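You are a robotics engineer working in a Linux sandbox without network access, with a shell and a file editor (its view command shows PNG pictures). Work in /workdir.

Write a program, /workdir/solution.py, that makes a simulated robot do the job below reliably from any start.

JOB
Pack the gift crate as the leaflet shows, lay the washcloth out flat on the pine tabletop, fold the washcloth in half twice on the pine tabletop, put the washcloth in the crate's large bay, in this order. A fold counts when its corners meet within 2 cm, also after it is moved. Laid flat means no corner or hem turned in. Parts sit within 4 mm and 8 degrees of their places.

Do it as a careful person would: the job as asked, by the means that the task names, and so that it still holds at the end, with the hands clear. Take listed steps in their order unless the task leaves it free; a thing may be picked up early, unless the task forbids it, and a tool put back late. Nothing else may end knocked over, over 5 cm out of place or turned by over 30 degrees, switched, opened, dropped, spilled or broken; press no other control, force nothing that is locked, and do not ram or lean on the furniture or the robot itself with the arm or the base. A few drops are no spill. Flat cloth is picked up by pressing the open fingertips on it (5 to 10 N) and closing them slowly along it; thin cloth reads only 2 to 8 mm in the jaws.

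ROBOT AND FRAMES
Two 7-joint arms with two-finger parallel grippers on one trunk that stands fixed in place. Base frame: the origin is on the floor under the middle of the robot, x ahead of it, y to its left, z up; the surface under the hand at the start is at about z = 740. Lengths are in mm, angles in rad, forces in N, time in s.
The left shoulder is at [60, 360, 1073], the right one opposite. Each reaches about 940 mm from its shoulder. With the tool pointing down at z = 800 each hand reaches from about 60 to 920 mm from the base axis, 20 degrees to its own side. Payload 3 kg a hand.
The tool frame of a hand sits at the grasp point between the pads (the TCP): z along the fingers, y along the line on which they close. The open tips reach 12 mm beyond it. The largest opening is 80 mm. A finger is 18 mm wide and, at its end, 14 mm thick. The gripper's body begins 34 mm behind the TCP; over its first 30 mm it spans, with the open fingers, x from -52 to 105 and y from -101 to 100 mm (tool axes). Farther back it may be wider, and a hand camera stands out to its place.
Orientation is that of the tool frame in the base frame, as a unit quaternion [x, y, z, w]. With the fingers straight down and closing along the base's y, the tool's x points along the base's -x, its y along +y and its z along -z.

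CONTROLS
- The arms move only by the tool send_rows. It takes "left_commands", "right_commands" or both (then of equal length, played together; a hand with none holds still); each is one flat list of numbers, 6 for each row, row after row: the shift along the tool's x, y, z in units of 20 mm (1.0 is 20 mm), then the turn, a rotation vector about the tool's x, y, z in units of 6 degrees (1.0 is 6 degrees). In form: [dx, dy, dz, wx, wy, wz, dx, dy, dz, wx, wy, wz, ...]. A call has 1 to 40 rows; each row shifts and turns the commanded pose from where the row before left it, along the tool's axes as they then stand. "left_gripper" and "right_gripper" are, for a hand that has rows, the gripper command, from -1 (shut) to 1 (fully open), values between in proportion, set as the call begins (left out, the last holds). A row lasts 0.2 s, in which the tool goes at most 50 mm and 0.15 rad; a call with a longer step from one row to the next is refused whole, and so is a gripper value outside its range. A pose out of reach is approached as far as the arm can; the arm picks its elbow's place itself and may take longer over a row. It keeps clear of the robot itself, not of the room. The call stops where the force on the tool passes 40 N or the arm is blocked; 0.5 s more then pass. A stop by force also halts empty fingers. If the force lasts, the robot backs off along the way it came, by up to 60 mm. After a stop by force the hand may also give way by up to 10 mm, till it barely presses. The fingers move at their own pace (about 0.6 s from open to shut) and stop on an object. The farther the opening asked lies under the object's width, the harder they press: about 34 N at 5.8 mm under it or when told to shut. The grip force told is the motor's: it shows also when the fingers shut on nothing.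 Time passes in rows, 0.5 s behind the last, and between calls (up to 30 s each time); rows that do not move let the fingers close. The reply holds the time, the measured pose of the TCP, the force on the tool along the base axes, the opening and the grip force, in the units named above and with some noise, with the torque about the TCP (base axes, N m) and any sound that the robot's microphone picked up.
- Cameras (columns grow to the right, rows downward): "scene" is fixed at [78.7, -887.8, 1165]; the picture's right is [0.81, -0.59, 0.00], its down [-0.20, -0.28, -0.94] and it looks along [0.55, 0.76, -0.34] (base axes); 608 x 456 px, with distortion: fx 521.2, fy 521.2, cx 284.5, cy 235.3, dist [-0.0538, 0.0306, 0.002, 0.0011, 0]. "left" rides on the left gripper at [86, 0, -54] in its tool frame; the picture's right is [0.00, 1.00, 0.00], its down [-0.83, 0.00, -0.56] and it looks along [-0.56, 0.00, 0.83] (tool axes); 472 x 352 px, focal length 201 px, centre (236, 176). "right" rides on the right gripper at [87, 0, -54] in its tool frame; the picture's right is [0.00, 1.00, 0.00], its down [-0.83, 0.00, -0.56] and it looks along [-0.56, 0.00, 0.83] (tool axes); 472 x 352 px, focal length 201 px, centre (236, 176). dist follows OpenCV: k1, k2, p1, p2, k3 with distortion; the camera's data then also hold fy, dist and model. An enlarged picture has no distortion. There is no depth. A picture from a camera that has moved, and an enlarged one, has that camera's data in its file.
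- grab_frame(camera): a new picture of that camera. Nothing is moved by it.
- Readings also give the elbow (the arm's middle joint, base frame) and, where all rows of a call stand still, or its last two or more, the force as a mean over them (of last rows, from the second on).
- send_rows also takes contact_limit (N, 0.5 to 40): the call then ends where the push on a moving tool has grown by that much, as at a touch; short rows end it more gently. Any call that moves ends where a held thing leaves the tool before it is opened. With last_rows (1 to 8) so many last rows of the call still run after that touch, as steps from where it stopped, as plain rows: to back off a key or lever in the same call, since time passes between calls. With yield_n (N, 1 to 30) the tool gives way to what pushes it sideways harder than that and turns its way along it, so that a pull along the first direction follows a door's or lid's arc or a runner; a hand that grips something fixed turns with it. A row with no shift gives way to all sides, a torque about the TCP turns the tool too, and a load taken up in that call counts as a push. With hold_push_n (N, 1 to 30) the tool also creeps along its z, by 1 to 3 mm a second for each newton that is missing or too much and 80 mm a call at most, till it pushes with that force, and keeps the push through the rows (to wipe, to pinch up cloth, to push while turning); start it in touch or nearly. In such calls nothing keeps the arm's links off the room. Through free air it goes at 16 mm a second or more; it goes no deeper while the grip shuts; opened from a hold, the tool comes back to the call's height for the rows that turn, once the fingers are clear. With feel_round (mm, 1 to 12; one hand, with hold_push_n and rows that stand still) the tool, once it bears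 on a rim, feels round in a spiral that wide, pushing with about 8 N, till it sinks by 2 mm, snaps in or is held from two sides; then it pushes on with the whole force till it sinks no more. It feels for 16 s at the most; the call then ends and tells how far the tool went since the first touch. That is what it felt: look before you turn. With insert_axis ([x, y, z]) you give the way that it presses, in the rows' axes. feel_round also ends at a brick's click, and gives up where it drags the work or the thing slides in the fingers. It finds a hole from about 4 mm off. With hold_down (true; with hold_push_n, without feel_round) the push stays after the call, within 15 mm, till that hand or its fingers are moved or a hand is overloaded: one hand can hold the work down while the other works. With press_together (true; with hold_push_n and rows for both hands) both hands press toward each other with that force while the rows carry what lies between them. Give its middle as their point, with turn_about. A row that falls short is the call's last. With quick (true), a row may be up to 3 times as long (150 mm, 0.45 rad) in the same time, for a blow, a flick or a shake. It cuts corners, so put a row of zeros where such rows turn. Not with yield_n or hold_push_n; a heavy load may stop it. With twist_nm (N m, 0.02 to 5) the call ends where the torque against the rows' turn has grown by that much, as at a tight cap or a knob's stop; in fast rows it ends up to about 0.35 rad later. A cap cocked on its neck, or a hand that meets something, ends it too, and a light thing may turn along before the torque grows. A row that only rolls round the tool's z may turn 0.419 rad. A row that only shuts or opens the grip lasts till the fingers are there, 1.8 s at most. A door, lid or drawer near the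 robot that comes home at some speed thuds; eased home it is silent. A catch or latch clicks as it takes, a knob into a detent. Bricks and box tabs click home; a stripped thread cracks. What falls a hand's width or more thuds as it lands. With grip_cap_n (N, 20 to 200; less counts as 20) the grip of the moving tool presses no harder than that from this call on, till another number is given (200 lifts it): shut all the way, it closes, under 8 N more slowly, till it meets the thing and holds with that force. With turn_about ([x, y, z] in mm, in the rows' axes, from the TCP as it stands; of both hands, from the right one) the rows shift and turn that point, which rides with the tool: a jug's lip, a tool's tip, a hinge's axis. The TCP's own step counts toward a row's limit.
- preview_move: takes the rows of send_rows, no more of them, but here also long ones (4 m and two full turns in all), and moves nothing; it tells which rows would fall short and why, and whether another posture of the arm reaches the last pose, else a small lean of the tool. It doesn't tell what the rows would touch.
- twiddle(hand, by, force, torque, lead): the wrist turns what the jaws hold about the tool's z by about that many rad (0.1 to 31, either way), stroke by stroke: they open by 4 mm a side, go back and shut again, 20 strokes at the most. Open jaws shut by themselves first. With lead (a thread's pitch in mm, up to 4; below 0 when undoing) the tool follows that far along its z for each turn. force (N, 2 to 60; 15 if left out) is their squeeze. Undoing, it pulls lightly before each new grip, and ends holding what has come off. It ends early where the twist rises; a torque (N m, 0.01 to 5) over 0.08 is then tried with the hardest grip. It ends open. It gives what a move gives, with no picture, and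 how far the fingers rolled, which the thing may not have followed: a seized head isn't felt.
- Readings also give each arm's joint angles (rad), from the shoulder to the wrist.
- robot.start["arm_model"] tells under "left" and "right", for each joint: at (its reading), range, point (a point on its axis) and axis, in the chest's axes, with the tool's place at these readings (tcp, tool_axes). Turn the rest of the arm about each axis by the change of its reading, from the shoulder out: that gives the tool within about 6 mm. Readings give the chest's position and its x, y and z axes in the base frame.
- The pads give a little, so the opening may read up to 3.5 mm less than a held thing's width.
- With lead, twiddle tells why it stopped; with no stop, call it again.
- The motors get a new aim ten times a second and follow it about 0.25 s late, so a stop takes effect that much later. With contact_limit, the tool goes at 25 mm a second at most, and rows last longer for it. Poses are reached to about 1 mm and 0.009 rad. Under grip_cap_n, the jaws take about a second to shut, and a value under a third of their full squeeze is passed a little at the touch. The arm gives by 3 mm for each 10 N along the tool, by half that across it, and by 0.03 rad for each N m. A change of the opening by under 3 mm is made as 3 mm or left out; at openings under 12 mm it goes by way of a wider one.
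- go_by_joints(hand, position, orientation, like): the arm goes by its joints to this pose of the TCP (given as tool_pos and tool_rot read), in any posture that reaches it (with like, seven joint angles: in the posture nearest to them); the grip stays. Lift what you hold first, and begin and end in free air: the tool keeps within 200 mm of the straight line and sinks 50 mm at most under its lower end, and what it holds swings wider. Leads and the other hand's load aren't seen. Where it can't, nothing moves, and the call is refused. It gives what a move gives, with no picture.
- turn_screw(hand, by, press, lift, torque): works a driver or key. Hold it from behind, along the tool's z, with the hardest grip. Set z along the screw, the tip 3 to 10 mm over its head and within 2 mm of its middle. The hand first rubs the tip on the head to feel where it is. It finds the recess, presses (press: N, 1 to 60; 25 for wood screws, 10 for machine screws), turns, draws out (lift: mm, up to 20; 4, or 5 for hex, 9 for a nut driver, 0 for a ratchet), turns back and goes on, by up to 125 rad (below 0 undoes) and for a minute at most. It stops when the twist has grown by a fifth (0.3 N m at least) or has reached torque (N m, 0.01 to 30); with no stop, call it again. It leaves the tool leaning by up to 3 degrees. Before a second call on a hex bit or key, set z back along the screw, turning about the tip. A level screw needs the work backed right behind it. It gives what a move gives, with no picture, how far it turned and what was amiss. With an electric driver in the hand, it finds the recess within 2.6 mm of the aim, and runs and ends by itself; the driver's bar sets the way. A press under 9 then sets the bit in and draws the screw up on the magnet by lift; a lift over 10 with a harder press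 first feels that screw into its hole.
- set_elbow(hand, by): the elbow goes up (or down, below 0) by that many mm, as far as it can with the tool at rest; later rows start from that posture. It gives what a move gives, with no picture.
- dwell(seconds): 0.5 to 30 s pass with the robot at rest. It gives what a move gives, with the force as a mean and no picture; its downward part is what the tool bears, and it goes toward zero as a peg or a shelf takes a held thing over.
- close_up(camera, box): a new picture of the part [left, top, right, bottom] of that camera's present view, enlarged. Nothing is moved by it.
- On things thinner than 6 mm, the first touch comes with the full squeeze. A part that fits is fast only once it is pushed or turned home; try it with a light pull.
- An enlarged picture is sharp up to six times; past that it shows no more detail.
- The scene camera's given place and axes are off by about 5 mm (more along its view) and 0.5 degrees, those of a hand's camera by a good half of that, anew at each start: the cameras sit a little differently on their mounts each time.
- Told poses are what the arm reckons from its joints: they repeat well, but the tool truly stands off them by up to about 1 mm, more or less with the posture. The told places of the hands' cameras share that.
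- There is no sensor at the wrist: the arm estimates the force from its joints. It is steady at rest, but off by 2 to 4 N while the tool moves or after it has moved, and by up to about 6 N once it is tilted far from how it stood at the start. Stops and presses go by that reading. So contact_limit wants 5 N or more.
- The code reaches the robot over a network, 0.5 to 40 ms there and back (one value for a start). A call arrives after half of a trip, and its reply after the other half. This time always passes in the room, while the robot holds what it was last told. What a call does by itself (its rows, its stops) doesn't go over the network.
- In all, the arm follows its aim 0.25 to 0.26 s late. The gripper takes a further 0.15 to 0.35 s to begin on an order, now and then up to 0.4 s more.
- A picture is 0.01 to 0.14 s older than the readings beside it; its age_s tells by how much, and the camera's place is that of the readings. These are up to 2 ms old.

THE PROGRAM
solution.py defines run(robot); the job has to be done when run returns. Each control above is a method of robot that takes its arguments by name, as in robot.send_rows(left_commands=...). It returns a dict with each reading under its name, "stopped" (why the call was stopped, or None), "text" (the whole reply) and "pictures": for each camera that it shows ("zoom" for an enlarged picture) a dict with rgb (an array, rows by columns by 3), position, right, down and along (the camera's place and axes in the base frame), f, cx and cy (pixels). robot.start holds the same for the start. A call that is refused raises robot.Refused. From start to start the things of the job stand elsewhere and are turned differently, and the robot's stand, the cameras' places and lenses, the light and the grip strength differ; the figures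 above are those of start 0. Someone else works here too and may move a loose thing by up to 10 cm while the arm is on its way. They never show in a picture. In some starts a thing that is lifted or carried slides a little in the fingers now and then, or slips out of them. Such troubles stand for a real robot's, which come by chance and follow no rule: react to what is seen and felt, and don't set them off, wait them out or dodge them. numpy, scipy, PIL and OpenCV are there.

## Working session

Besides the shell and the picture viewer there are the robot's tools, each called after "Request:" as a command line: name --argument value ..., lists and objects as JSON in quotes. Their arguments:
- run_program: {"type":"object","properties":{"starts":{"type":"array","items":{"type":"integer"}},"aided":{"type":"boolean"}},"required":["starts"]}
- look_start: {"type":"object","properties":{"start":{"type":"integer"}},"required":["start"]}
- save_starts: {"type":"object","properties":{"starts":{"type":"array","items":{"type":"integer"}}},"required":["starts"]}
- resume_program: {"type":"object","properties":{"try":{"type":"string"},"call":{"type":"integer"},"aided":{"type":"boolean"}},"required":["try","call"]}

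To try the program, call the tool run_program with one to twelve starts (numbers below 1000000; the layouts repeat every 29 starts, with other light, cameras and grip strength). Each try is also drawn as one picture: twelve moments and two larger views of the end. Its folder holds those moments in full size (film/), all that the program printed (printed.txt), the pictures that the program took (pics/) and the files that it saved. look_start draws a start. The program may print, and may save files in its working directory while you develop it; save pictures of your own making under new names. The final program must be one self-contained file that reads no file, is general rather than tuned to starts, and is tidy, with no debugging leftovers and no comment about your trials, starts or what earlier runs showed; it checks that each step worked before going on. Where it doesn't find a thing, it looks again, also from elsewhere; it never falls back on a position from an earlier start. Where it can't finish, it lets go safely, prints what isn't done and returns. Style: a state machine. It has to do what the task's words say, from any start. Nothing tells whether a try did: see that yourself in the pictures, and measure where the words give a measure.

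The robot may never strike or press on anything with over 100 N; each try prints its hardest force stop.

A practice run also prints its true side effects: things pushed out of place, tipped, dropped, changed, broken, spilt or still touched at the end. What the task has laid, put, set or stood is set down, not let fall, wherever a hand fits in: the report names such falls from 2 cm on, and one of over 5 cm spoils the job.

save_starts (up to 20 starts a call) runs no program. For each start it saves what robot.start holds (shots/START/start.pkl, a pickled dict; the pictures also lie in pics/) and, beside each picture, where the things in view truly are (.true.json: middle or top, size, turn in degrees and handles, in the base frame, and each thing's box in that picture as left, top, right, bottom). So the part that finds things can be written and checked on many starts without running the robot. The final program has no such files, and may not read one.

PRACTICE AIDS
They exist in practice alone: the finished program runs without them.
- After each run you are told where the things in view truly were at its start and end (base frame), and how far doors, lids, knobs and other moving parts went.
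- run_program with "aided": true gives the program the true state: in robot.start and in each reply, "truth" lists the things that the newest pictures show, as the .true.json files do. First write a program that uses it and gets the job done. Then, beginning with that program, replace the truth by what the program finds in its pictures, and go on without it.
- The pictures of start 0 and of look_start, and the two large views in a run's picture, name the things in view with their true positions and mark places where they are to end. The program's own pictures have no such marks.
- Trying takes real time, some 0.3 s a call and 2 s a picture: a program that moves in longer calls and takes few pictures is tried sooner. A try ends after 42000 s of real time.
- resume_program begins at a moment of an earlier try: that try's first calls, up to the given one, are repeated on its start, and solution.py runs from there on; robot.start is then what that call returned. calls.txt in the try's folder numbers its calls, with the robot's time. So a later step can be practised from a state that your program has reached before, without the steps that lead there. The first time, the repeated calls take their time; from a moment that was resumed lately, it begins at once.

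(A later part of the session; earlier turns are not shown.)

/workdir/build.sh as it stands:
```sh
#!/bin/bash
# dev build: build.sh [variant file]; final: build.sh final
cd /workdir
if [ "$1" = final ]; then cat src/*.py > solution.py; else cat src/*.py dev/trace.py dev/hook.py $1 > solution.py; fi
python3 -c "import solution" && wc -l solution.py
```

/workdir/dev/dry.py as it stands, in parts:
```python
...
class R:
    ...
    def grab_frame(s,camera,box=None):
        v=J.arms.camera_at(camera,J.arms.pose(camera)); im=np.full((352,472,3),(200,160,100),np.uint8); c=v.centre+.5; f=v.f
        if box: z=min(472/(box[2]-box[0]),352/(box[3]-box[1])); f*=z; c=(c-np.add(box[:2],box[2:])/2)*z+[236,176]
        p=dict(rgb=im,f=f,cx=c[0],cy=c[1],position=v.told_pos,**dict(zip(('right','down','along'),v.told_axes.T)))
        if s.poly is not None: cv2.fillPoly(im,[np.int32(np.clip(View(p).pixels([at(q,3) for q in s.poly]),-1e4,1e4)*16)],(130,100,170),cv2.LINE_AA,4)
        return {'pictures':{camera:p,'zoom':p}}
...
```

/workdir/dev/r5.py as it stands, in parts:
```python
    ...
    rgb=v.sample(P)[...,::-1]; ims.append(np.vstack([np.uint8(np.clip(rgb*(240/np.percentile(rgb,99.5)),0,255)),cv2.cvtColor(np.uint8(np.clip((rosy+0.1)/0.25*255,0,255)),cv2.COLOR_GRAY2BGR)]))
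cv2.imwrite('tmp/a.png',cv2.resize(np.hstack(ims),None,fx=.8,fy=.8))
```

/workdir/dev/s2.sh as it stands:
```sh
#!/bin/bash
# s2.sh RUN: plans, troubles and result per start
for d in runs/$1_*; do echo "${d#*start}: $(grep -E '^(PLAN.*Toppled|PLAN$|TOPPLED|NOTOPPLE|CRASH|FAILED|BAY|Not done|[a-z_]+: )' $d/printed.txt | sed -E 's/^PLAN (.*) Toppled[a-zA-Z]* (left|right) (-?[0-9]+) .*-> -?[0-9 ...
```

```bash
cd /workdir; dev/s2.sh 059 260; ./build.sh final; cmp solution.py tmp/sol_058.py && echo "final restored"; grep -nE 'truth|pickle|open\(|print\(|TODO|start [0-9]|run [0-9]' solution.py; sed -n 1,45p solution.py
```

```text
240: NOTOPPLE soap 55|top pink|T(pink ball 0>-25)|set_down: SLIP|T(pink ball -50>25)|Not done: lay|
241: top lip|top pink|T(lip balm 20>-70)|carry: SLIP|T(pink ball 15>-30)|Not done: lay|
242: top bottle|top pink|T(bottle 5>-80)|T(pink ball 20>-50)|Not done: lay|
243: NOTOPPLE soap 55|NOTOPPLE blue ball 88|Not done: lay|
244: top lip|top blue|T(blue ball 0>0)|T(lip balm 20>-70)|T(blue ball 10>-15)|T(blue ball 20>-55)|Not done: lay|
245: top bottle|FAILED the blue ball is not firmly in the jaws|T(bottle 20>-70)|pick: the bottle is not firmly in the jaws|T(bottle 20>-70)|T(blue ball 0>-25)|set_down: SLIP|T(blue ball 0>-25)|T(blue ball 20>-55)|Not done: lay|
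247: top lip|NOTOPPLE green ball 88|T(lip balm 0>0)|T(lip balm 25>-60)|Not done: lay|
248: top bottle|top green|T(bottle 20>-70)|T(green ball -20>5)|T(green ball 20>-55)|Not done: lay|
2555 solution.py
final restored
1889:    def is_open(self):
2252:            if shape.is_flat() and self.table.holds(shape.line).all() or not shape.is_open():
2254:        if shape.is_open():
2396:                print(f"{state.__name__}: {trouble}")
2401:        print("Not done: " + ", ".join(undone) if undone else "The job is done.")
import collections
import contextlib
import functools
import itertools

import cv2
import numpy as np
from scipy import ndimage
from scipy.optimize import least_squares
from scipy.spatial.transform import Rotation

HANDS = ("left", "right")
SHOULDER = {"left": np.array([60.0, 360.0, 1073.0]), "right": np.array([60.0, -360.0, 1073.0])}
TABLE_Z = 740.0
TIP = 12.0                      # fingertips beyond the TCP
CAMERA = np.array([86.0, 0.0, -54.0])   # in the tool frame
UPPER_ARM, FOREARM = 326.6, 392.8
FOREARM_CRANK = 0.212           # between the forearm's axis and the line from elbow to wrist
WRIST_BEND = 12.0               # a straighter wrist may flip over
WRIST_REACH = 706.0             # shoulder to wrist, a little short of the straight arm
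WRIST_ROOM = 280.0              # the least that the wrist stays ahead of the shoulder
WRIST_ROLL = (-3.648, 2.077)    # range of the last joint
ELBOW_ROLL = 0.45               # of the third joint, with the elbow up and a little out
DOWN = np.diag([-1.0, 1.0, -1.0])
UP = np.array([0.0, 0.0, 1.0])


class Trouble(Exception):
    """A step did not work; the state machine decides whether to try it again."""


# ---------------------------------------------------------------- geometry

def other(hand):
    return HANDS[hand == "left"]


def unit(v):
    return np.asarray(v, float) / max(np.linalg.norm(v), 1e-9)


def wrap(angle, period=360.0):
    return (angle + period / 2) % period - period / 2
```

Request:
run_program --starts '[447,448,449,450,451,452,453,454,455,456,457,458]'

```text
start 447: the program ran to its end; ended at 578 s after 296 calls; force stops 0; side effects: none; picture: runs/060_start447/film.png
truly, at the start (base frame, mm): crate divider middle [568.0, -225.0, 771.0], turned -1.0 degrees; bubble bath bottle middle [624.0, -306.0, 782.0], turned 64.0 degrees; lip balm middle [700.0, -259.0, 769.0], turned 155.0 degrees; guest soap middle [643.0, -392.0, 760.0], turned -131.0 degrees; gift ball middle [394.0, -367.0, 765.0], turned -89.0 degrees; gift ball middle [505.0, -313.0, 765.0], turned -57.0 degrees; gift ball middle [410.0, -291.0, 765.0], turned -54.0 degrees; washcloth middle [515.0, 276.0, 759.0], its own corners [[533.0, 366.0, 743.0], [453.0, 290.0, 743.0], [540.0, 103.0, 743.0], [623.0, 308.0, 745.0]], 36% lying open; pine tabletop top [648.0, -10.0, 740.0], turned -90.0 degrees; crate's large bay top [492.0, -75.0, 745.0], turned -90.0 degrees; divider rest middle [568.0, -225.0, 749.0], turned -91.0 degrees; pine gift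 crate middle [556.0, -75.0, 760.0], turned -90.0 degrees; leaflet middle [832.0, -200.0, 873.0], turned -90.0 degrees
truly, at the end (base frame, mm): crate divider middle [588.0, -80.0, 772.0], turned -90.0 degrees; bubble bath bottle middle [685.0, -16.0, 806.0], turned 64.0 degrees; lip balm middle [686.0, -66.0, 793.0], turned 154.0 degrees; guest soap middle [684.0, -133.0, 784.0], turned -90.0 degrees; gift ball middle [625.0, -19.0, 789.0], turned -45.0 degrees; gift ball middle [623.0, -82.0, 789.0], turned 163.0 degrees; gift ball middle [624.0, -144.0, 789.0], turned -156.0 degrees; washcloth middle [491.0, -84.0, 758.0], its own corners [[558.0, -12.0, 754.0], [567.0, -16.0, 759.0], [552.0, -16.0, 766.0], [558.0, -16.0, 749.0]], 27% lying open; pine tabletop top [648.0, -10.0, 740.0], turned -90.0 degrees; crate's large bay top [492.0, -81.0, 745.0], turned -90.0 degrees
truly, parts that move: light switch rocker turns from -7 (shut) to 7 (open) degrees: 7 at the start, 7 to 7 on the way, 7 at the end
carry: the right hand was stopped on its way: stopped in row 4 (right hand): the held thing left the tool; the commanded pose is now the measured one
pick: the pink ball is not firmly in the jaws
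insert: the pink ball does not go in
The job is done.

start 448: the program ran to its end; ended at 481 s after 228 calls; force stops 0; side effects: none; picture: runs/060_start448/film.png
truly, at the start (base frame, mm): crate divider middle [709.0, -217.0, 771.0], turned 1.0 degrees; bubble bath bottle middle [548.0, -234.0, 782.0], turned 6.0 degrees; lip balm middle [466.0, -395.0, 769.0], turned -38.0 degrees; guest soap middle [538.0, -307.0, 760.0], turned -90.0 degrees; gift ball middle [523.0, -393.0, 765.0], turned -84.0 degrees; gift ball middle [758.0, -309.0, 765.0], turned 123.0 degrees; gift ball middle [475.0, -242.0, 765.0], turned -166.0 degrees; washcloth middle [716.0, 263.0, 760.0], its own corners [[741.0, 346.0, 743.0], [657.0, 281.0, 744.0], [731.0, 89.0, 743.0], [823.0, 279.0, 743.0]], 36% lying open; pine tabletop top [748.0, -10.0, 740.0], turned -90.0 degrees; crate's large bay top [592.0, -75.0, 745.0], turned -90.0 degrees; divider rest middle [709.0, -217.0, 749.0], turned -89.0 degrees; pine gift crate middle [656.0, -75.0, 760.0], turned -90.0 degrees; leaflet middle [932.0, -200.0, 873.0], turned -90.0 degrees
truly, at the end (base frame, mm): crate divider middle [688.0, -80.0, 772.0], turned 90.0 degrees; bubble bath bottle middle [785.0, -17.0, 806.0], turned 35.0 degrees; lip balm middle [786.0, -65.0, 793.0], turned -157.0 degrees; guest soap middle [784.0, -134.0, 784.0], turned 90.0 degrees; gift ball middle [724.0, -19.0, 789.0], turned -54.0 degrees; gift ball middle [723.0, -82.0, 789.0], turned 122.0 degrees; gift ball middle [723.0, -144.0, 789.0], turned -136.0 degrees; washcloth middle [594.0, -85.0, 758.0], its own corners [[664.0, -16.0, 754.0], [668.0, -20.0, 759.0], [661.0, -19.0, 765.0], [661.0, -15.0, 749.0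]], 28% lying open; pine tabletop top [748.0, -10.0, 740.0], turned -90.0 degrees; crate's large bay top [592.0, -80.0, 745.0], turned -90.0 degrees
truly, parts that move: light switch rocker turns from -7 (shut) to 7 (open) degrees: 7 at the start, 7 to 7 on the way, 7 at the end
The job is done.

start 449: the program ran to its end; ended at 922 s after 422 calls; force stops 0; side effects: none; picture: runs/060_start449/film.png
truly, at the start (base frame, mm): crate divider middle [693.0, -186.0, 771.0], turned 0.0 degrees; bubble bath bottle middle [715.0, -275.0, 782.0], turned 66.0 degrees; lip balm middle [571.0, -158.0, 769.0], turned 84.0 degrees; guest soap middle [849.0, -341.0, 760.0], turned 101.0 degrees; gift ball middle [638.0, -289.0, 765.0], turned -86.0 degrees; gift ball middle [827.0, -250.0, 765.0], turned 129.0 degrees; gift ball middle [559.0, -256.0, 765.0], turned -77.0 degrees; washcloth middle [726.0, 301.0, 759.0], its own corners [[738.0, 394.0, 743.0], [663.0, 314.0, 743.0], [757.0, 129.0, 743.0], [836.0, 338.0, 744.0]], 38% lying open; pine tabletop top [798.0, 40.0, 740.0], turned -90.0 degrees; crate's large bay top [642.0, -25.0, 745.0], turned -90.0 degrees; pine gift crate middle [706.0, -25.0, 760.0], turned -90.0 degrees; divider rest middle [693.0, -186.0, 749.0], turned -90.0 degrees
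truly, at the end (base frame, mm): crate divider middle [737.0, -28.0, 772.0], turned -90.0 degrees; bubble bath bottle middle [832.0, 36.0, 806.0], turned 170.0 degrees; lip balm middle [832.0, -14.0, 793.0], turned -171.0 degrees; guest soap middle [832.0, -82.0, 784.0], turned 90.0 degrees; gift ball middle [773.0, 34.0, 789.0], turned -87.0 degrees; gift ball middle [773.0, -30.0, 789.0], turned 127.0 degrees; gift ball middle [772.0, -93.0, 789.0], turned -77.0 degrees; washcloth middle [642.0, -33.0, 759.0], its own corners [[713.0, 37.0, 761.0], [710.0, 33.0, 768.0], [705.0, 38.0, 749.0], [706.0, 40.0, 755.0]], 26% lying open; pine tabletop top [798.0, 40.0, 740.0], turned -90.0 degrees; crate's large bay top [640.0, -29.0, 745.0], turned -90.0 degrees
truly, parts that move: light switch rocker turns from -7 (shut) to 7 (open) degrees: 7 at the start, 7 to 7 on the way, 7 at the end
spread: a move with the washcloth fell short: stopped in row 15 (left hand): the held thing left the tool; the commanded pose is now the measured one
spread: the hands cannot both get at the hem
spread: the right hand has no proper hold of the washcloth
spread: the right hand has no proper hold of the washcloth
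spread: it did not work to lay the washcloth flat
The job is done.

start 450: the program ran to its end; ended at 542 s after 253 calls; force stops 0; side effects: none; picture: runs/060_start450/film.png
truly, at the start (base frame, mm): crate divider middle [701.0, -72.0, 771.0], turned -6.0 degrees; bubble bath bottle middle [739.0, -204.0, 782.0], turned 50.0 degrees; lip balm middle [652.0, -136.0, 769.0], turned -178.0 degrees; guest soap middle [831.0, -220.0, 760.0], turned 45.0 degrees; gift ball middle [540.0, -236.0, 765.0], turned -83.0 degrees; gift ball middle [660.0, -221.0, 765.0], turned -6.0 degrees; gift ball middle [823.0, -139.0, 765.0], turned -85.0 degrees; washcloth middle [687.0, 403.0, 759.0], its own corners [[701.0, 491.0, 743.0], [626.0, 417.0, 743.0], [715.0, 227.0, 743.0], [791.0, 433.0, 744.0]], 37% lying open; pine tabletop top [798.0, 140.0, 740.0], turned -90.0 degrees; crate's large bay top [642.0, 75.0, 745.0], turned -90.0 degrees; pine gift crate middle [706.0, 75.0, 760.0], turned -90.0 degrees
truly, at the end (base frame, mm): crate divider middle [738.0, 68.0, 772.0], turned 90.0 degrees; bubble bath bottle middle [833.0, 133.0, 806.0], turned 140.0 degrees; lip balm middle [833.0, 83.0, 793.0], turned -177.0 degrees; guest soap middle [835.0, 15.0, 784.0], turned 90.0 degrees; gift ball middle [773.0, 130.0, 789.0], turned -67.0 degrees; gift ball middle [773.0, 67.0, 789.0], turned -111.0 degrees; gift ball middle [773.0, 4.0, 791.0], turned -38.0 degrees; washcloth middle [638.0, 66.0, 759.0], its own corners [[707.0, 135.0, 754.0], [714.0, 131.0, 759.0], [706.0, 133.0, 766.0], [707.0, 133.0, 749.0]], 27% lying open; pine tabletop top [798.0, 140.0, 740.0], turned -90.0 degrees; crate's large bay top [641.0, 68.0, 745.0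], turned -90.0 degrees
truly, parts that move: light switch rocker turns from -7 (shut) to 7 (open) degrees: 7 at the start, 7 to 7 on the way, 7 at the end
The job is done.

start 451: the program ran to its end; ended at 453 s after 223 calls; force stops 0; side effects: none; picture: runs/060_start451/film.png
truly, at the start (base frame, mm): crate divider middle [623.0, -224.0, 771.0], turned 1.0 degrees; bubble bath bottle middle [657.0, -387.0, 782.0], turned -54.0 degrees; lip balm middle [713.0, -326.0, 769.0], turned -30.0 degrees; guest soap middle [631.0, -312.0, 760.0], turned -115.0 degrees; gift ball middle [450.0, -241.0, 765.0], turned 12.0 degrees; gift ball middle [543.0, -363.0, 765.0], turned 12.0 degrees; gift ball middle [462.0, -327.0, 765.0], turned 21.0 degrees; washcloth middle [574.0, 223.0, 759.0], its own corners [[586.0, 319.0, 743.0], [512.0, 236.0, 743.0], [606.0, 49.0, 743.0], [682.0, 254.0, 746.0]], 37% lying open; pine tabletop top [698.0, -10.0, 740.0], turned -90.0 degrees; crate's large bay top [542.0, -75.0, 745.0], turned -90.0 degrees; pine gift crate middle [606.0, -75.0, 760.0], turned -90.0 degrees
truly, at the end (base frame, mm): crate divider middle [638.0, -80.0, 772.0], turned 90.0 degrees; bubble bath bottle middle [735.0, -15.0, 806.0], turned -53.0 degrees; lip balm middle [735.0, -63.0, 793.0], turned -30.0 degrees; guest soap middle [734.0, -131.0, 784.0], turned 90.0 degrees; gift ball middle [674.0, -16.0, 789.0], turned -138.0 degrees; gift ball middle [673.0, -80.0, 789.0], turned -92.0 degrees; gift ball middle [675.0, -144.0, 789.0], turned 22.0 degrees; washcloth middle [542.0, -85.0, 759.0], its own corners [[611.0, -16.0, 754.0], [615.0, -19.0, 760.0], [609.0, -18.0, 766.0], [609.0, -17.0, 749.0]],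 27% lying open; pine tabletop top [698.0, -10.0, 740.0], turned -90.0 degrees; crate's large bay top [542.0, -81.0, 745.0], turned -90.0 degrees
truly, parts that move: light switch rocker turns from -7 (shut) to 7 (open) degrees: 7 at the start, 7 to 7 on the way, 7 at the end
The job is done.

start 452: the program ran to its end; ended at 463 s after 227 calls; force stops 0; side effects: none; picture: runs/060_start452/film.png
truly, at the start (base frame, mm): crate divider middle [648.0, -135.0, 771.0], turned 0.0 degrees; bubble bath bottle middle [492.0, -120.0, 782.0], turned 166.0 degrees; lip balm middle [469.0, -240.0, 769.0], turned -8.0 degrees; guest soap middle [775.0, -225.0, 760.0], turned -158.0 degrees; gift ball middle [534.0, -292.0, 765.0], turned -165.0 degrees; gift ball middle [688.0, -262.0, 765.0], turned 90.0 degrees; gift ball middle [579.0, -207.0, 765.0], turned -136.0 degrees; washcloth middle [667.0, 382.0, 758.0], its own corners [[654.0, 479.0, 743.0], [603.0, 389.0, 743.0], [716.0, 218.0, 743.0], [765.0, 442.0, 745.0]], 37% lying open; pine tabletop top [748.0, 90.0, 740.0], turned -90.0 degrees; crate's large bay top [591.0, 25.0, 745.0], turned -90.0 degrees; divider rest middle [648.0, -135.0, 749.0], turned -90.0 degrees; pine gift crate middle [656.0, 25.0, 760.0], turned -90.0 degrees; leaflet middle [932.0, -100.0, 873.0], turned -90.0 degrees; light switch rocker middle [1034.0, -280.0, 1193.0], turned to 7.0 degrees (shut -7.0, open 7.0)
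truly, at the end (base frame, mm): crate divider middle [687.0, 18.0, 772.0], turned 90.0 degrees; bubble bath bottle middle [783.0, 83.0, 806.0], turned 150.0 degrees; lip balm middle [782.0, 33.0, 793.0], turned 66.0 degrees; guest soap middle [782.0, -35.0, 784.0], turned -90.0 degrees; gift ball middle [723.0, 80.0, 789.0], turned -29.0 degrees; gift ball middle [723.0, 17.0, 789.0], turned 105.0 degrees; gift ball middle [723.0, -45.0, 789.0], turned -107.0 degrees; washcloth middle [594.0, 14.0, 759.0], its own corners [[662.0, 82.0, 754.0], [669.0, 80.0, 760.0], [664.0, 81.0, 766.0], [660.0, 81.0, 749.0]], 26% lying open; pine tabletop top [748.0, 90.0, 740.0], turned -90.0 degrees; crate's large bay top [591.0, 18.0, 745.0], turned -90.0 degrees
truly, parts that move: light switch rocker turns from -7 (shut) to 7 (open) degrees: 7 at the start, 7 to 7 on the way, 7 at the end
The job is done.

start 453: the program ran to its end; ended at 512 s after 256 calls; force stops 0; side effects: none; picture: runs/060_start453/film.png
truly, at the start (base frame, mm): crate divider middle [550.0, -233.0, 771.0], turned 3.0 degrees; bubble bath bottle middle [541.0, -388.0, 782.0], turned -124.0 degrees; lip balm middle [548.0, -289.0, 769.0], turned 47.0 degrees; guest soap middle [626.0, -349.0, 760.0], turned -175.0 degrees; gift ball middle [404.0, -381.0, 765.0], turned 165.0 degrees; gift ball middle [648.0, -421.0, 765.0], turned 108.0 degrees; gift ball middle [402.0, -274.0, 765.0], turned -47.0 degrees; washcloth middle [590.0, 250.0, 759.0], its own corners [[563.0, 345.0, 743.0], [525.0, 239.0, 743.0], [696.0, 108.0, 743.0], [680.0, 326.0, 744.0]], 39% lying open; pine tabletop top [648.0, -10.0, 740.0], turned -90.0 degrees; crate's large bay top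 [492.0, -75.0, 745.0], turned -90.0 degrees; divider rest middle [550.0, -233.0, 749.0], turned -87.0 degrees; pine gift crate middle [556.0, -75.0, 760.0], turned -90.0 degrees; leaflet middle [832.0, -200.0, 873.0], turned -90.0 degrees; light switch rocker middle [934.0, -380.0, 1193.0], turned to 7.0 degrees (shut -7.0, open 7.0)
truly, at the end (base frame, mm): crate divider middle [588.0, -80.0, 772.0], turned 90.0 degrees; bubble bath bottle middle [685.0, -15.0, 806.0], turned -124.0 degrees; lip balm middle [686.0, -65.0, 793.0], turned 114.0 degrees; guest soap middle [685.0, -133.0, 784.0], turned 90.0 degrees; gift ball middle [625.0, -17.0, 789.0], turned -153.0 degrees; gift ball middle [623.0, -82.0, 789.0], turned 88.0 degrees; gift ball middle [624.0, -144.0, 789.0], turned -16.0 degrees; washcloth middle [497.0, -87.0, 758.0], its own corners [[567.0, -18.0, 754.0], [570.0, -19.0, 760.0], [559.0, -19.0, 766.0], [567.0, -21.0, 749.0]], 26% lying open; pine tabletop top [648.0, -10.0, 740.0], turned -90.0 degrees; crate's large bay top [492.0, -81.0, 745.0], turned -90.0 degrees
truly, parts that move: light switch rocker turns from -7 (shut) to 7 (open) degrees: 7 at the start, 7 to 7 on the way, 7 at the end
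insert: the lip balm does not go in
The job is done.

start 454: the program ran to its end; ended at 497 s after 253 calls; force stops 0; side effects: none; picture: runs/060_start454/film.png
truly, at the start (base frame, mm): crate divider middle [555.0, -279.0, 771.0], turned 2.0 degrees; bubble bath bottle middle [670.0, -378.0, 782.0], turned -34.0 degrees; lip balm middle [590.0, -462.0, 769.0], turned -118.0 degrees; guest soap middle [591.0, -394.0, 760.0], turned -118.0 degrees; gift ball middle [406.0, -326.0, 765.0], turned -111.0 degrees; gift ball middle [513.0, -360.0, 765.0], turned -90.0 degrees; gift ball middle [427.0, -423.0, 765.0], turned 38.0 degrees; washcloth middle [569.0, 198.0, 759.0], its own corners [[593.0, 291.0, 743.0], [508.0, 222.0, 743.0], [576.0, 22.0, 743.0], [677.0, 213.0, 743.0]], 37% lying open; pine tabletop top [648.0, -60.0, 740.0], turned -90.0 degrees; crate's large bay top [492.0, -125.0, 745.0], turned -90.0 degrees; divider rest middle [555.0, -279.0, 749.0], turned -88.0 degrees; pine gift crate middle [556.0, -125.0, 760.0], turned -90.0 degrees; leaflet middle [832.0, -250.0, 873.0], turned -90.0 degrees
truly, at the end (base frame, mm): crate divider middle [588.0, -130.0, 772.0], turned 90.0 degrees; bubble bath bottle middle [683.0, -64.0, 806.0], turned -49.0 degrees; lip balm middle [685.0, -113.0, 793.0], turned -118.0 degrees; guest soap middle [684.0, -181.0, 784.0], turned 90.0 degrees; gift ball middle [623.0, -66.0, 789.0], turned -49.0 degrees; gift ball middle [623.0, -130.0, 789.0], turned 43.0 degrees; gift ball middle [623.0, -193.0, 789.0], turned 37.0 degrees; washcloth middle [491.0, -135.0, 758.0], its own corners [[557.0, -63.0, 754.0], [565.0, -67.0, 759.0], [554.0, -67.0, 766.0], [556.0, -65.0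, 749.0]], 26% lying open; pine tabletop top [648.0, -60.0, 740.0], turned -90.0 degrees; crate's large bay top [491.0, -130.0, 745.0], turned -90.0 degrees; divider rest middle [555.0, -279.0, 749.0], turned -88.0 degrees
truly, parts that move: light switch rocker turns from -7 (shut) to 7 (open) degrees: 7 at the start, 7 to 7 on the way, 7 at the end
pick: the blue ball is not firmly in the jaws
The job is done.

start 455: the program ran to its end; ended at 460 s after 230 calls; force stops 0; side effects: none; picture: runs/060_start455/film.png
truly, at the start (base frame, mm): crate divider middle [663.0, -287.0, 771.0], turned -6.0 degrees; bubble bath bottle middle [559.0, -464.0, 782.0], turned -177.0 degrees; lip balm middle [798.0, -423.0, 769.0], turned -144.0 degrees; guest soap middle [755.0, -443.0, 760.0], turned 94.0 degrees; gift ball middle [496.0, -437.0, 765.0], turned -81.0 degrees; gift ball middle [693.0, -361.0, 765.0], turned 157.0 degrees; gift ball middle [591.0, -367.0, 765.0], turned -123.0 degrees; washcloth middle [627.0, 188.0, 759.0], its own corners [[599.0, 282.0, 743.0], [563.0, 175.0, 743.0], [728.0, 41.0, 743.0], [714.0, 265.0, 744.0]], 38% lying open; pine tabletop top [748.0, -60.0, 740.0], turned -90.0 degrees; crate's large bay top [592.0, -125.0, 745.0], turned -90.0 degrees; divider rest middle [663.0, -287.0, 749.0], turned -96.0 degrees; pine gift crate middle [656.0, -125.0, 760.0], turned -90.0 degrees
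truly, at the end (base frame, mm): crate divider middle [688.0, -128.0, 772.0], turned -90.0 degrees; bubble bath bottle middle [785.0, -62.0, 806.0], turned -146.0 degrees; lip balm middle [786.0, -112.0, 793.0], turned -144.0 degrees; guest soap middle [784.0, -180.0, 784.0], turned 90.0 degrees; gift ball middle [725.0, -65.0, 789.0], turned -36.0 degrees; gift ball middle [723.0, -129.0, 789.0], turned 126.0 degrees; gift ball middle [723.0, -191.0, 789.0], turned -167.0 degrees; washcloth middle [595.0, -131.0, 759.0], its own corners [[660.0, -62.0, 754.0], [666.0, -60.0, 760.0], [661.0, -58.0, 766.0], [659.0, -64.0, 749.0]], 26% lying open; pine tabletop top [748.0, -60.0, 740.0], turned -90.0 degrees; crate's large bay top [592.0, -128.0, 745.0], turned -90.0 degrees
truly, parts that move: light switch rocker turns from -7 (shut) to 7 (open) degrees: 7 at the start, 7 to 7 on the way, 7 at the end
The job is done.

start 456: the program ran to its end; ended at 705 s after 338 calls; force stops 0; side effects: none; picture: runs/060_start456/film.png
truly, at the start (base frame, mm): crate divider middle [698.0, -173.0, 771.0], turned 3.0 degrees; bubble bath bottle middle [743.0, -251.0, 782.0], turned 89.0 degrees; lip balm middle [683.0, -350.0, 769.0], turned 87.0 degrees; guest soap middle [750.0, -326.0, 760.0], turned -20.0 degrees; gift ball middle [586.0, -357.0, 765.0], turned 97.0 degrees; gift ball middle [542.0, -185.0, 765.0], turned -24.0 degrees; gift ball middle [643.0, -276.0, 765.0], turned 36.0 degrees; washcloth middle [645.0, 293.0, 761.0], its own corners [[677.0, 384.0, 743.0], [592.0, 316.0, 743.0], [641.0, 119.0, 747.0], [760.0, 308.0, 744.0]], 33% lying open; pine tabletop top [798.0, 40.0, 740.0], turned -90.0 degrees; crate's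 large bay top [642.0, -25.0, 745.0], turned -90.0 degrees; divider rest middle [698.0, -173.0, 749.0], turned -87.0 degrees
truly, at the end (base frame, mm): crate divider middle [738.0, -27.0, 772.0], turned 90.0 degrees; bubble bath bottle middle [834.0, 39.0, 806.0], turned -164.0 degrees; lip balm middle [834.0, -11.0, 793.0], turned -33.0 degrees; guest soap middle [835.0, -79.0, 784.0], turned 90.0 degrees; gift ball middle [775.0, 36.0, 789.0], turned 98.0 degrees; gift ball middle [773.0, -29.0, 789.0], turned -98.0 degrees; gift ball middle [775.0, -90.0, 789.0], turned 83.0 degrees; washcloth middle [642.0, -31.0, 758.0], its own corners [[710.0, 38.0, 754.0], [717.0, 35.0, 759.0], [709.0, 35.0, 767.0], [706.0, 38.0, 749.0]], 28% lying open; pine tabletop top [798.0, 40.0, 740.0], turned -90.0 degrees; crate's large bay top [642.0, -28.0, 745.0], turned -90.0 degrees
truly, parts that move: light switch rocker turns from -7 (shut) to 7 (open) degrees: 7 at the start, 7 to 7 on the way, 7 at the end
carry: the right hand was stopped on its way: stopped in row 4 (right hand): the held thing left the tool; the commanded pose is now the measured one
pick: the pink ball is not where it was
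spread: the right hand has no proper hold of the washcloth
The job is done.

start 457: the program ran to its end; ended at 447 s after 218 calls; force stops 0; side effects: none; picture: runs/060_start457/film.png
truly, at the start (base frame, mm): crate divider middle [609.0, -232.0, 771.0], turned 0.0 degrees; bubble bath bottle middle [555.0, -366.0, 782.0], turned -140.0 degrees; lip balm middle [574.0, -306.0, 769.0], turned 53.0 degrees; guest soap middle [718.0, -370.0, 760.0], turned -65.0 degrees; gift ball middle [464.0, -391.0, 765.0], turned -94.0 degrees; gift ball middle [443.0, -217.0, 765.0], turned 6.0 degrees; gift ball middle [479.0, -301.0, 765.0], turned -114.0 degrees; washcloth middle [630.0, 261.0, 760.0], its own corners [[677.0, 351.0, 743.0], [575.0, 286.0, 743.0], [648.0, 91.0, 743.0], [744.0, 261.0, 743.0]], 36% lying open; pine tabletop top [698.0, -10.0, 740.0], turned -90.0 degrees; crate's large bay top [542.0, -75.0, 745.0], turned -90.0 degrees; divider rest middle [609.0, -232.0, 749.0], turned -90.0 degrees; pine gift crate middle [606.0, -75.0, 760.0], turned -90.0 degrees; leaflet middle [882.0, -200.0, 873.0], turned -90.0 degrees
truly, at the end (base frame, mm): crate divider middle [638.0, -81.0, 772.0], turned 90.0 degrees; bubble bath bottle middle [735.0, -16.0, 806.0], turned -140.0 degrees; lip balm middle [733.0, -65.0, 793.0], turned 97.0 degrees; guest soap middle [734.0, -134.0, 784.0], turned -90.0 degrees; gift ball middle [674.0, -19.0, 789.0], turned -48.0 degrees; gift ball middle [673.0, -82.0, 789.0], turned 96.0 degrees; gift ball middle [673.0, -145.0, 789.0], turned 140.0 degrees; washcloth middle [545.0, -82.0, 759.0], its own corners [[613.0, -13.0, 754.0], [620.0, -16.0, 759.0], [612.0, -16.0, 766.0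], [611.0, -14.0, 749.0]], 27% lying open; pine tabletop top [698.0, -10.0, 740.0], turned -90.0 degrees; crate's large bay top [541.0, -81.0, 745.0], turned -90.0 degrees
truly, parts that move: light switch rocker turns from -7 (shut) to 7 (open) degrees: 7 at the start, 7 to 7 on the way, 7 at the end
The job is done.

start 458: the program ran to its end; ended at 493 s after 248 calls; force stops 0; side effects: none; picture: runs/060_start458/film.png
truly, at the start (base frame, mm): crate divider middle [644.0, -129.0, 771.0], turned 10.0 degrees; bubble bath bottle middle [773.0, -298.0, 782.0], turned -147.0 degrees; lip balm middle [771.0, -243.0, 769.0], turned -123.0 degrees; guest soap middle [671.0, -296.0, 760.0], turned -154.0 degrees; gift ball middle [548.0, -236.0, 765.0], turned -75.0 degrees; gift ball middle [698.0, -227.0, 765.0], turned -77.0 degrees; gift ball middle [497.0, -137.0, 765.0], turned 46.0 degrees; washcloth middle [677.0, 342.0, 760.0], its own corners [[706.0, 434.0, 743.0], [620.0, 368.0, 743.0], [685.0, 169.0, 743.0], [787.0, 355.0, 744.0]], 34% lying open; pine tabletop top [748.0, 90.0, 740.0], turned -90.0 degrees; crate's large bay top [591.0, 25.0, 745.0], turned -90.0 degrees; divider rest middle [644.0, -129.0, 749.0], turned -80.0 degrees; pine gift crate middle [656.0, 25.0, 760.0], turned -90.0 degrees; leaflet middle [932.0, -100.0, 873.0], turned -90.0 degrees
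truly, at the end (base frame, mm): crate divider middle [687.0, 21.0, 772.0], turned 90.0 degrees; bubble bath bottle middle [782.0, 86.0, 806.0], turned -131.0 degrees; lip balm middle [783.0, 37.0, 793.0], turned -63.0 degrees; guest soap middle [784.0, -32.0, 784.0], turned -90.0 degrees; gift ball middle [723.0, 83.0, 789.0], turned 45.0 degrees; gift ball middle [724.0, 21.0, 789.0], turned -73.0 degrees; gift ball middle [722.0, -41.0, 789.0], turned 61.0 degrees; washcloth middle [591.0, 17.0, 758.0], its own corners [[661.0, 84.0, 754.0], [666.0, 83.0, 760.0], [657.0, 85.0, 766.0], [659.0, 84.0, 749.0]], 27% lying open; pine tabletop top [748.0, 90.0, 740.0], turned -90.0 degrees; crate's large bay top [591.0, 21.0, 745.0], turned -90.0 degrees
truly, parts that move: light switch rocker turns from -7 (shut) to 7 (open) degrees: 7 at the start, 7 to 7 on the way, 7 at the end
pick: the pink ball is not firmly in the jaws
The job is done.
```

```bash
cd /workdir; ls runs/060_start450 runs/060_start450/film; ls runs/060_start450/pics | wc -l; ls runs/060_start450/pics | tr '\n' ' ' | cut -c1-2500; grep -n . runs/060_start450/calls.txt | sed -n 95,175p | cut -c1-220
```

```text
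runs/060_start450:
calls.txt
film
film.png
pics
printed.txt
solution.py

runs/060_start450/film:
00_0s.png
01_24s.png
02_55s.png
03_80s.png
04_110s.png
05_149s.png
06_189s.png
07_241s.png
08_308s.png
09_365s.png
10_456s.png
11_542s.png
122
000_left.json 000_left.png 000_right.json 000_right.png 000_scene.json 000_scene.png 003_right.json 003_right.png 004_left.json 004_left.png 007_zoom.json 007_zoom.png 009_zoom.json 009_zoom.png 012_zoom.json 012_zoom.png 014_zoom.json 014_zoom.png 017_zoom.json 017_zoom.png 019_zoom.json 019_zoom.png 022_zoom.json 022_zoom.png 024_zoom.json 024_zoom.png 028_zoom.json 028_zoom.png 030_zoom.json 030_zoom.png 033_zoom.json 033_zoom.png 035_zoom.json 035_zoom.png 037_zoom.json 037_zoom.png 041_zoom.json 041_zoom.png 044_zoom.json 044_zoom.png 049_zoom.json 049_zoom.png 055_zoom.json 055_zoom.png 069_zoom.json 069_zoom.png 080_zoom.json 080_zoom.png 094_zoom.json 094_zoom.png 100_zoom.json 100_zoom.png 109_zoom.json 109_zoom.png 115_zoom.json 115_zoom.png 121_zoom.json 121_zoom.png 127_zoom.json 127_zoom.png 136_zoom.json 136_zoom.png 141_zoom.json 141_zoom.png 148_zoom.json 148_zoom.png 154_zoom.json 154_zoom.png 163_zoom.json 163_zoom.png 168_zoom.json 168_zoom.png 178_zoom.json 178_zoom.png 181_zoom.json 181_zoom.png 182_zoom.json 182_zoom.png 186_zoom.json 186_zoom.png 188_left.json 188_left.png 189_zoom.json 189_zoom.png 196_left.json 196_left.png 197_zoom.json 197_zoom.png 217_left.json 217_left.png 218_zoom.json 218_zoom.png 224_left.json 224_left.png 225_zoom.json 225_zoom.png 232_left.json 232_left.png 233_zoom.json 233_zoom.png 245_left.json 245_left.png 246_zoom.json 246_zoom.png 254_left.json 254_left.png 255_zoom.json 255_zoom.png 261_zoom.json 261_zoom.png 263_zoom.json 263_zoom.png 273_left.json 273_left.png 274_zoom.json 274_zoom.png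 282_zoom.json 282_zoom.png 292_zoom.json 292_zoom.png 293_zoom.json 293_zoom.png 
95:95 194.1 s send_rows
96:96 195.2 s send_rows
97:97 198.3 s send_rows
98:98 198.3 s close_up
99:99 201.5 s send_rows
100:100 203.3 s send_rows
101:101 204.4 s send_rows
102:102 210.2 s send_rows
103:103 210.2 s close_up
104:104 211.2 s send_rows
105:105 214.0 s send_rows
106:106 215.1 s send_rows
107:107 216.7 s send_rows
108:108 222.4 s send_rows
109:109 226.4 s send_rows
110:110 226.4 s close_up
111:111 229.2 s send_rows
112:112 230.7 s send_rows
113:113 231.9 s send_rows
114:114 237.1 s send_rows
115:115 237.1 s close_up
116:116 238.2 s send_rows
117:117 240.9 s send_rows
118:118 242.0 s send_rows
119:119 243.4 s send_rows
120:120 247.2 s send_rows
121:121 247.2 s close_up
122:122 250.0 s send_rows
123:123 251.6 s send_rows
124:124 252.7 s send_rows
125:125 255.8 s send_rows
126:126 255.8 s close_up
127:127 256.9 s send_rows
128:128 259.6 s send_rows
129:129 260.8 s send_rows
130:130 262.1 s send_rows
131:131 266.6 s send_rows
132:132 268.5 s go_by_joints
133:133 273.7 s send_rows
134:134 273.8 s close_up
135:135 276.6 s send_rows
136:136 278.1 s send_rows
137:137 279.1 s send_rows
138:138 284.2 s send_rows
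139:139 284.3 s close_up
140:140 285.4 s send_rows
141:141 287.7 s send_rows
142:142 288.6 s send_rows
143:143 290.8 s send_rows
144:144 291.9 s send_rows
145:145 293.2 s send_rows
146:146 297.8 s send_rows
147:147 303.4 s send_rows
148:148 303.4 s close_up
149:149 308.1 s send_rows
150:150 308.1 s close_up
151:151 308.1 s close_up
152:152 312.6 s send_rows
153:153 314.1 s go_by_joints
154:154 315.0 s send_rows
155:155 315.0 s close_up
156:156 317.4 s send_rows
157:157 317.4 s grab_frame
158:158 317.5 s close_up
159:159 321.4 s send_rows
160:160 323.8 s send_rows
161:161 325.2 s send_rows
162:162 328.3 s send_rows
163:163 332.9 s send_rows
164:164 332.9 s grab_frame
165:165 333.0 s close_up
166:166 339.5 s send_rows
167:167 342.1 s send_rows
168:168 343.4 s send_rows
169:169 346.7 s send_rows
170:170 348.1 s send_rows
171:171 353.9 s send_rows
172:172 357.3 s send_rows
173:173 358.6 s send_rows
174:174 361.1 s send_rows
175:175 365.3 s send_rows
```

View /workdir/runs/060_start450/film.png

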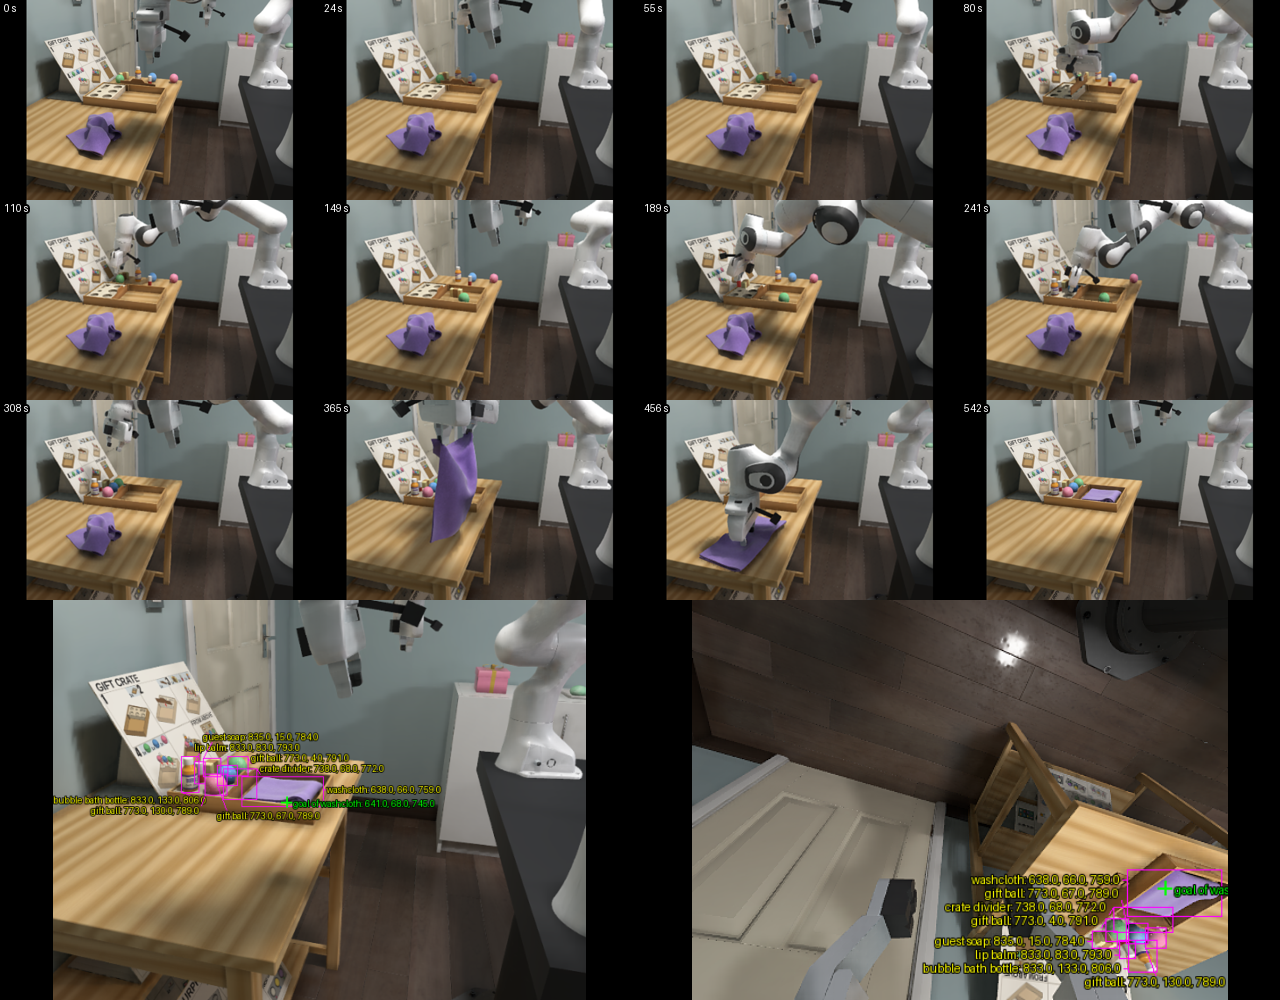

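```bash
cd /workdir; python3 - <<'EOF'
import cv2, numpy as np
ims=[]
for n in (55,69,148,154,163,168,178,181,293):
    im=cv2.imread(f'runs/060_start450/pics/{n:03d}_zoom.png'); s=min(520/im.shape[1],390/im.shape[0]); im=cv2.resize(im,None,fx=s,fy=s,interpolation=cv2.INTER_CUBIC)
    c=np.zeros((390,520,3),np.uint8); c[:im.shape[0],:im.shape[1]]=im[:390,:520]; cv2.putText(c,str(n),(4,16),0,.6,(255,255,0),2); ims.append(c)
cv2.imwrite('tmp/a.png',np.vstack([np.hstack(ims[i:i+3]) for i in (0,3,6)]))
EOF
sed -n 40,96p runs/060_start450/calls.txt | tr '\n' '|'; head -3 runs/060_start450/calls.txt; cat dev/trace.py | head -60
```

```text
40 73.2 s send_rows|41 74.6 s send_rows|42 75.7 s send_rows|43 79.6 s send_rows|44 79.6 s close_up|45 80.5 s send_rows|46 89.1 s send_rows|47 94.8 s send_rows|48 95.6 s send_rows|49 98.1 s send_rows|50 99.5 s send_rows|51 100.7 s send_rows|52 105.1 s send_rows|53 109.5 s send_rows|54 109.6 s close_up|55 112.4 s send_rows|56 114.3 s send_rows|57 115.3 s send_rows|58 119.2 s send_rows|59 121.8 s send_rows|60 123.0 s send_rows|61 124.3 s send_rows|62 129.5 s send_rows|63 129.5 s close_up|64 131.9 s send_rows|65 133.7 s send_rows|66 134.6 s send_rows|67 140.6 s send_rows|68 143.2 s send_rows|69 144.3 s send_rows|70 145.5 s send_rows|71 149.4 s send_rows|72 153.7 s go_by_joints|73 157.7 s send_rows|74 157.7 s close_up|75 160.1 s send_rows|76 161.7 s send_rows|77 162.8 s send_rows|78 167.7 s send_rows|79 167.7 s close_up|80 168.7 s send_rows|81 170.9 s send_rows|82 171.9 s send_rows|83 174.4 s send_rows|84 176.0 s send_rows|85 177.1 s send_rows|86 180.4 s send_rows|87 180.4 s close_up|88 183.0 s send_rows|89 184.6 s send_rows|90 185.5 s send_rows|91 189.1 s send_rows|92 189.1 s close_up|93 190.1 s send_rows|94 192.9 s send_rows|95 194.1 s send_rows|96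 195.2 s send_rows|1 1.2 s send_rows
2 4.1 s send_rows
3 4.2 s grab_frame


# ---- development tracing (not part of the final program)
import pickle as _pk, time as _tm
class Tracer:
    def __init__(s,robot):
        s.r=robot; s.start=robot.start; s.Refused=robot.Refused; s.n=0; s.seen=set(); s.truth={}; s.t0=_tm.time(); s.read=robot.start; s._tr(robot.start)
    def _tr(s,r):
        s.last=r.get('truth') or []
        for t in s.last: s.truth[t['name']]=t
    def __getattr__(s,name):
        def f(**kw):
            try: r=getattr(s.r,name)(**kw)
            except s.r.Refused as e:
                print('   REFUSED',name,e); raise
            s.n+=1; s._tr(r)
            if name in('grab_frame','close_up'):
                p=dict(list(r['pictures'].values())[0]); p['cam']=kw['camera']; p['truth']=r.get('truth'); p['read']={k:v for k,v in s.read.items() if k not in('pictures','truth','text','arm_model')}
                p['rgb']=cv2.imencode('.png',p['rgb'])[1]
                _pk.dump(p,open('c%03d.pkl'%s.n,'wb')); print('  #%d %s %s'%(s.n,name,kw))
            elif 'time' in r:
                s.read=r
                o='  #%d t%.1f'%(s.n,r['time'])
                for h in HANDS:
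                    if h+'_commands' in kw or kw.get('hand')==h:
                        a=Arms(s); a.now=r; p=a.pose(h)
                        o+=' %s[%d] %s y%.1f l%s F%s g%.1f n%.0f'%(h[0].upper(),len(kw.get(h+'_commands',[]))//6,r[h+'_tool_pos'],p.yaw,np.round(p.lean,1).tolist(),np.round(a.force(h),1).tolist(),r[h+'_finger_gap'],r[h+'_finger_force'])
                o+=' '+' '.join('%s=%s'%(k,v) for k,v in kw.items() if 'comm' not in k and 'gripper' not in k)
                if r['stopped']: o+=' STOP '+str(r['stopped'])
                ex=[l for l in r['text'].split('\n') if not l.startswith(('time','left_','right_','chest','left joints','right joints'))]
                if ex: o+=' TXT '+' | '.join(ex)
                print(o.replace(', ',','))
                for t in r.get('truth') or []:
                    if 'foot_top_z' in t:
                        k=(t['name'],tuple(t['centre']),t['yaw'],t['tilt'])
                        if k not in s.seen and s.n>3: print('        ~',t['name'],np.int32(t['centre']).tolist(),'y%d t%d'%(t['yaw'],t['tilt']))
                        s.seen.add(k)
                    if t['name']=='washcloth' and t['own_corners']!=s.__dict__.get('lc'):
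                        s.lc=t['own_corners']; print('        cloth',str(np.int32(t['own_corners']).tolist()).replace(', ',','),t.get('lies_open'),t['top_z'],{k:v for k,v in t.items() if k not in('own_corners','corners','name','box','centre','top_z','lies_open')} or '')
            return r
        return f

def _pad():
    print(' '*2100)
def _start_no():
    import os,re
    m=re.search(r'start(\d+)',os.getcwd())
    return int(m.group(1))
```

View /workdir/tmp/a.png

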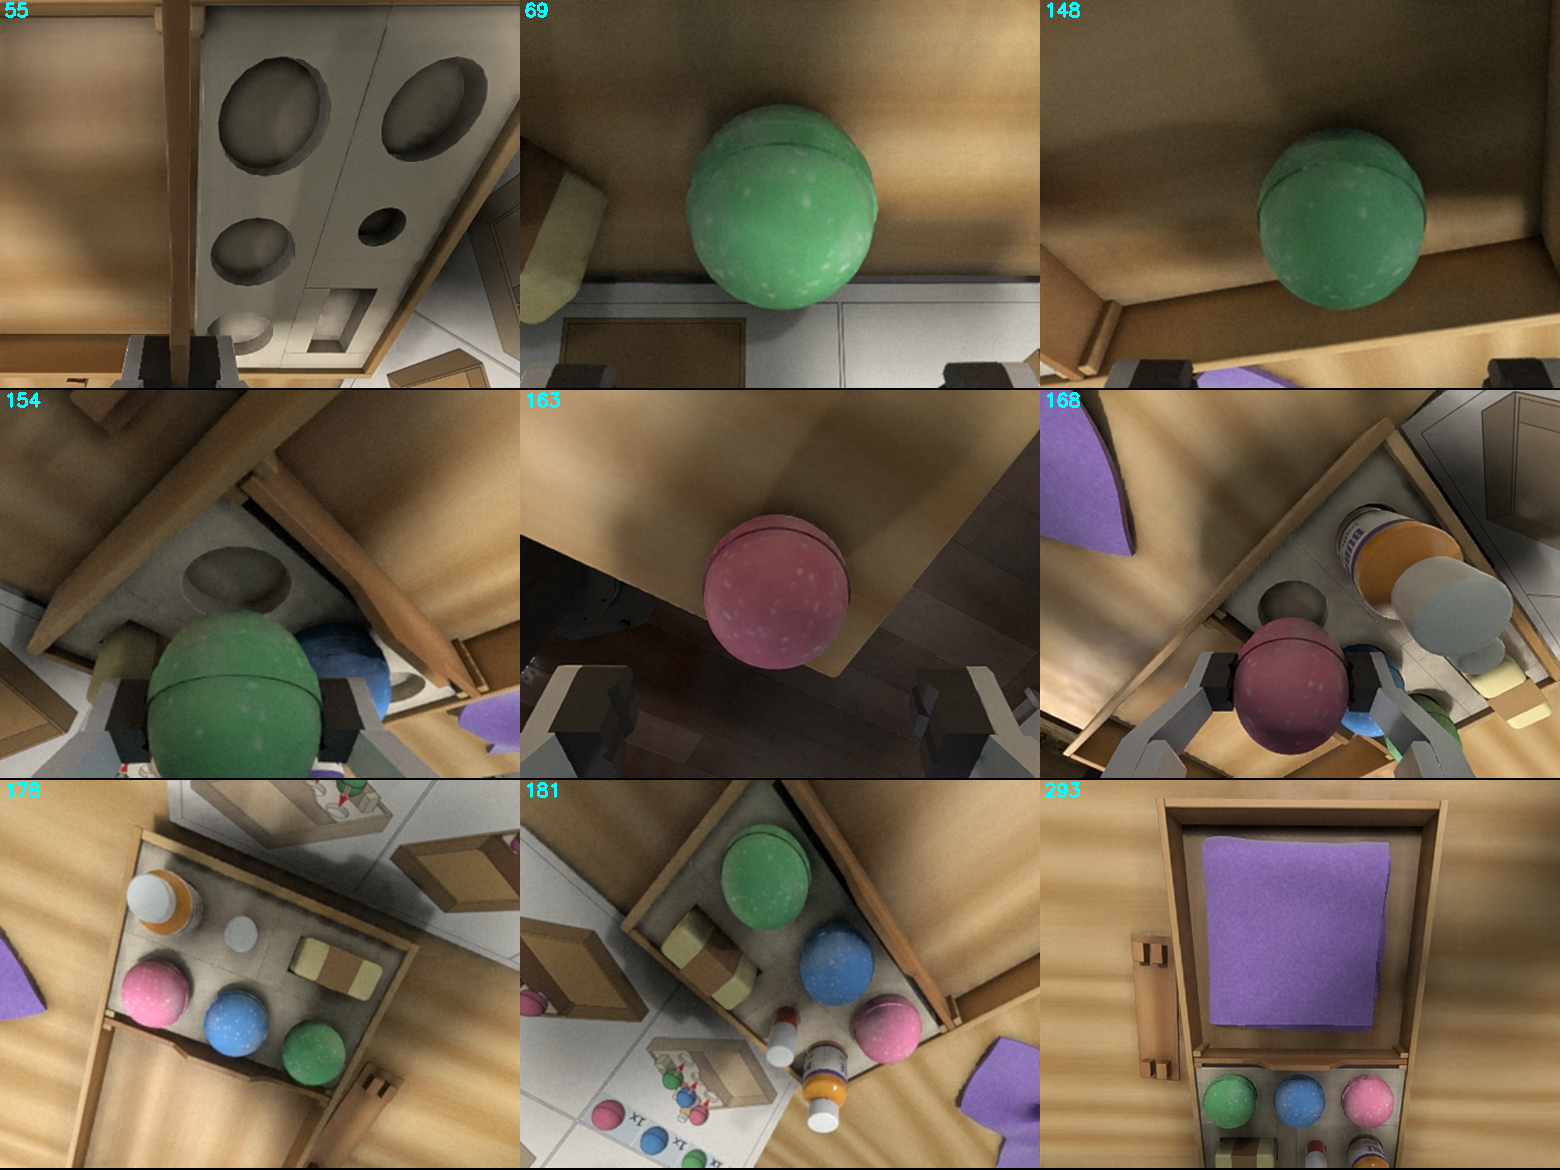

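```bash
cd /workdir; cat > dev/x12.py <<'EOF'
def run(robot):
    def show(tag,r):
        print(tag,r.get('right_tool_pos'),r.get('right_finger_gap'),r.get('right_wrist_force'),r.get('stopped'))
        for t in r.get('truth') or []:
            if 'ball' in t['name']: print('   ',t['centre'],t['yaw'],t['tilt'],t['foot_top_z'])
    show('start',robot.start); show('look',robot.grab_frame(camera='right'))
EOF
cp dev/x12.py solution.py
```

```text
(no output)
```

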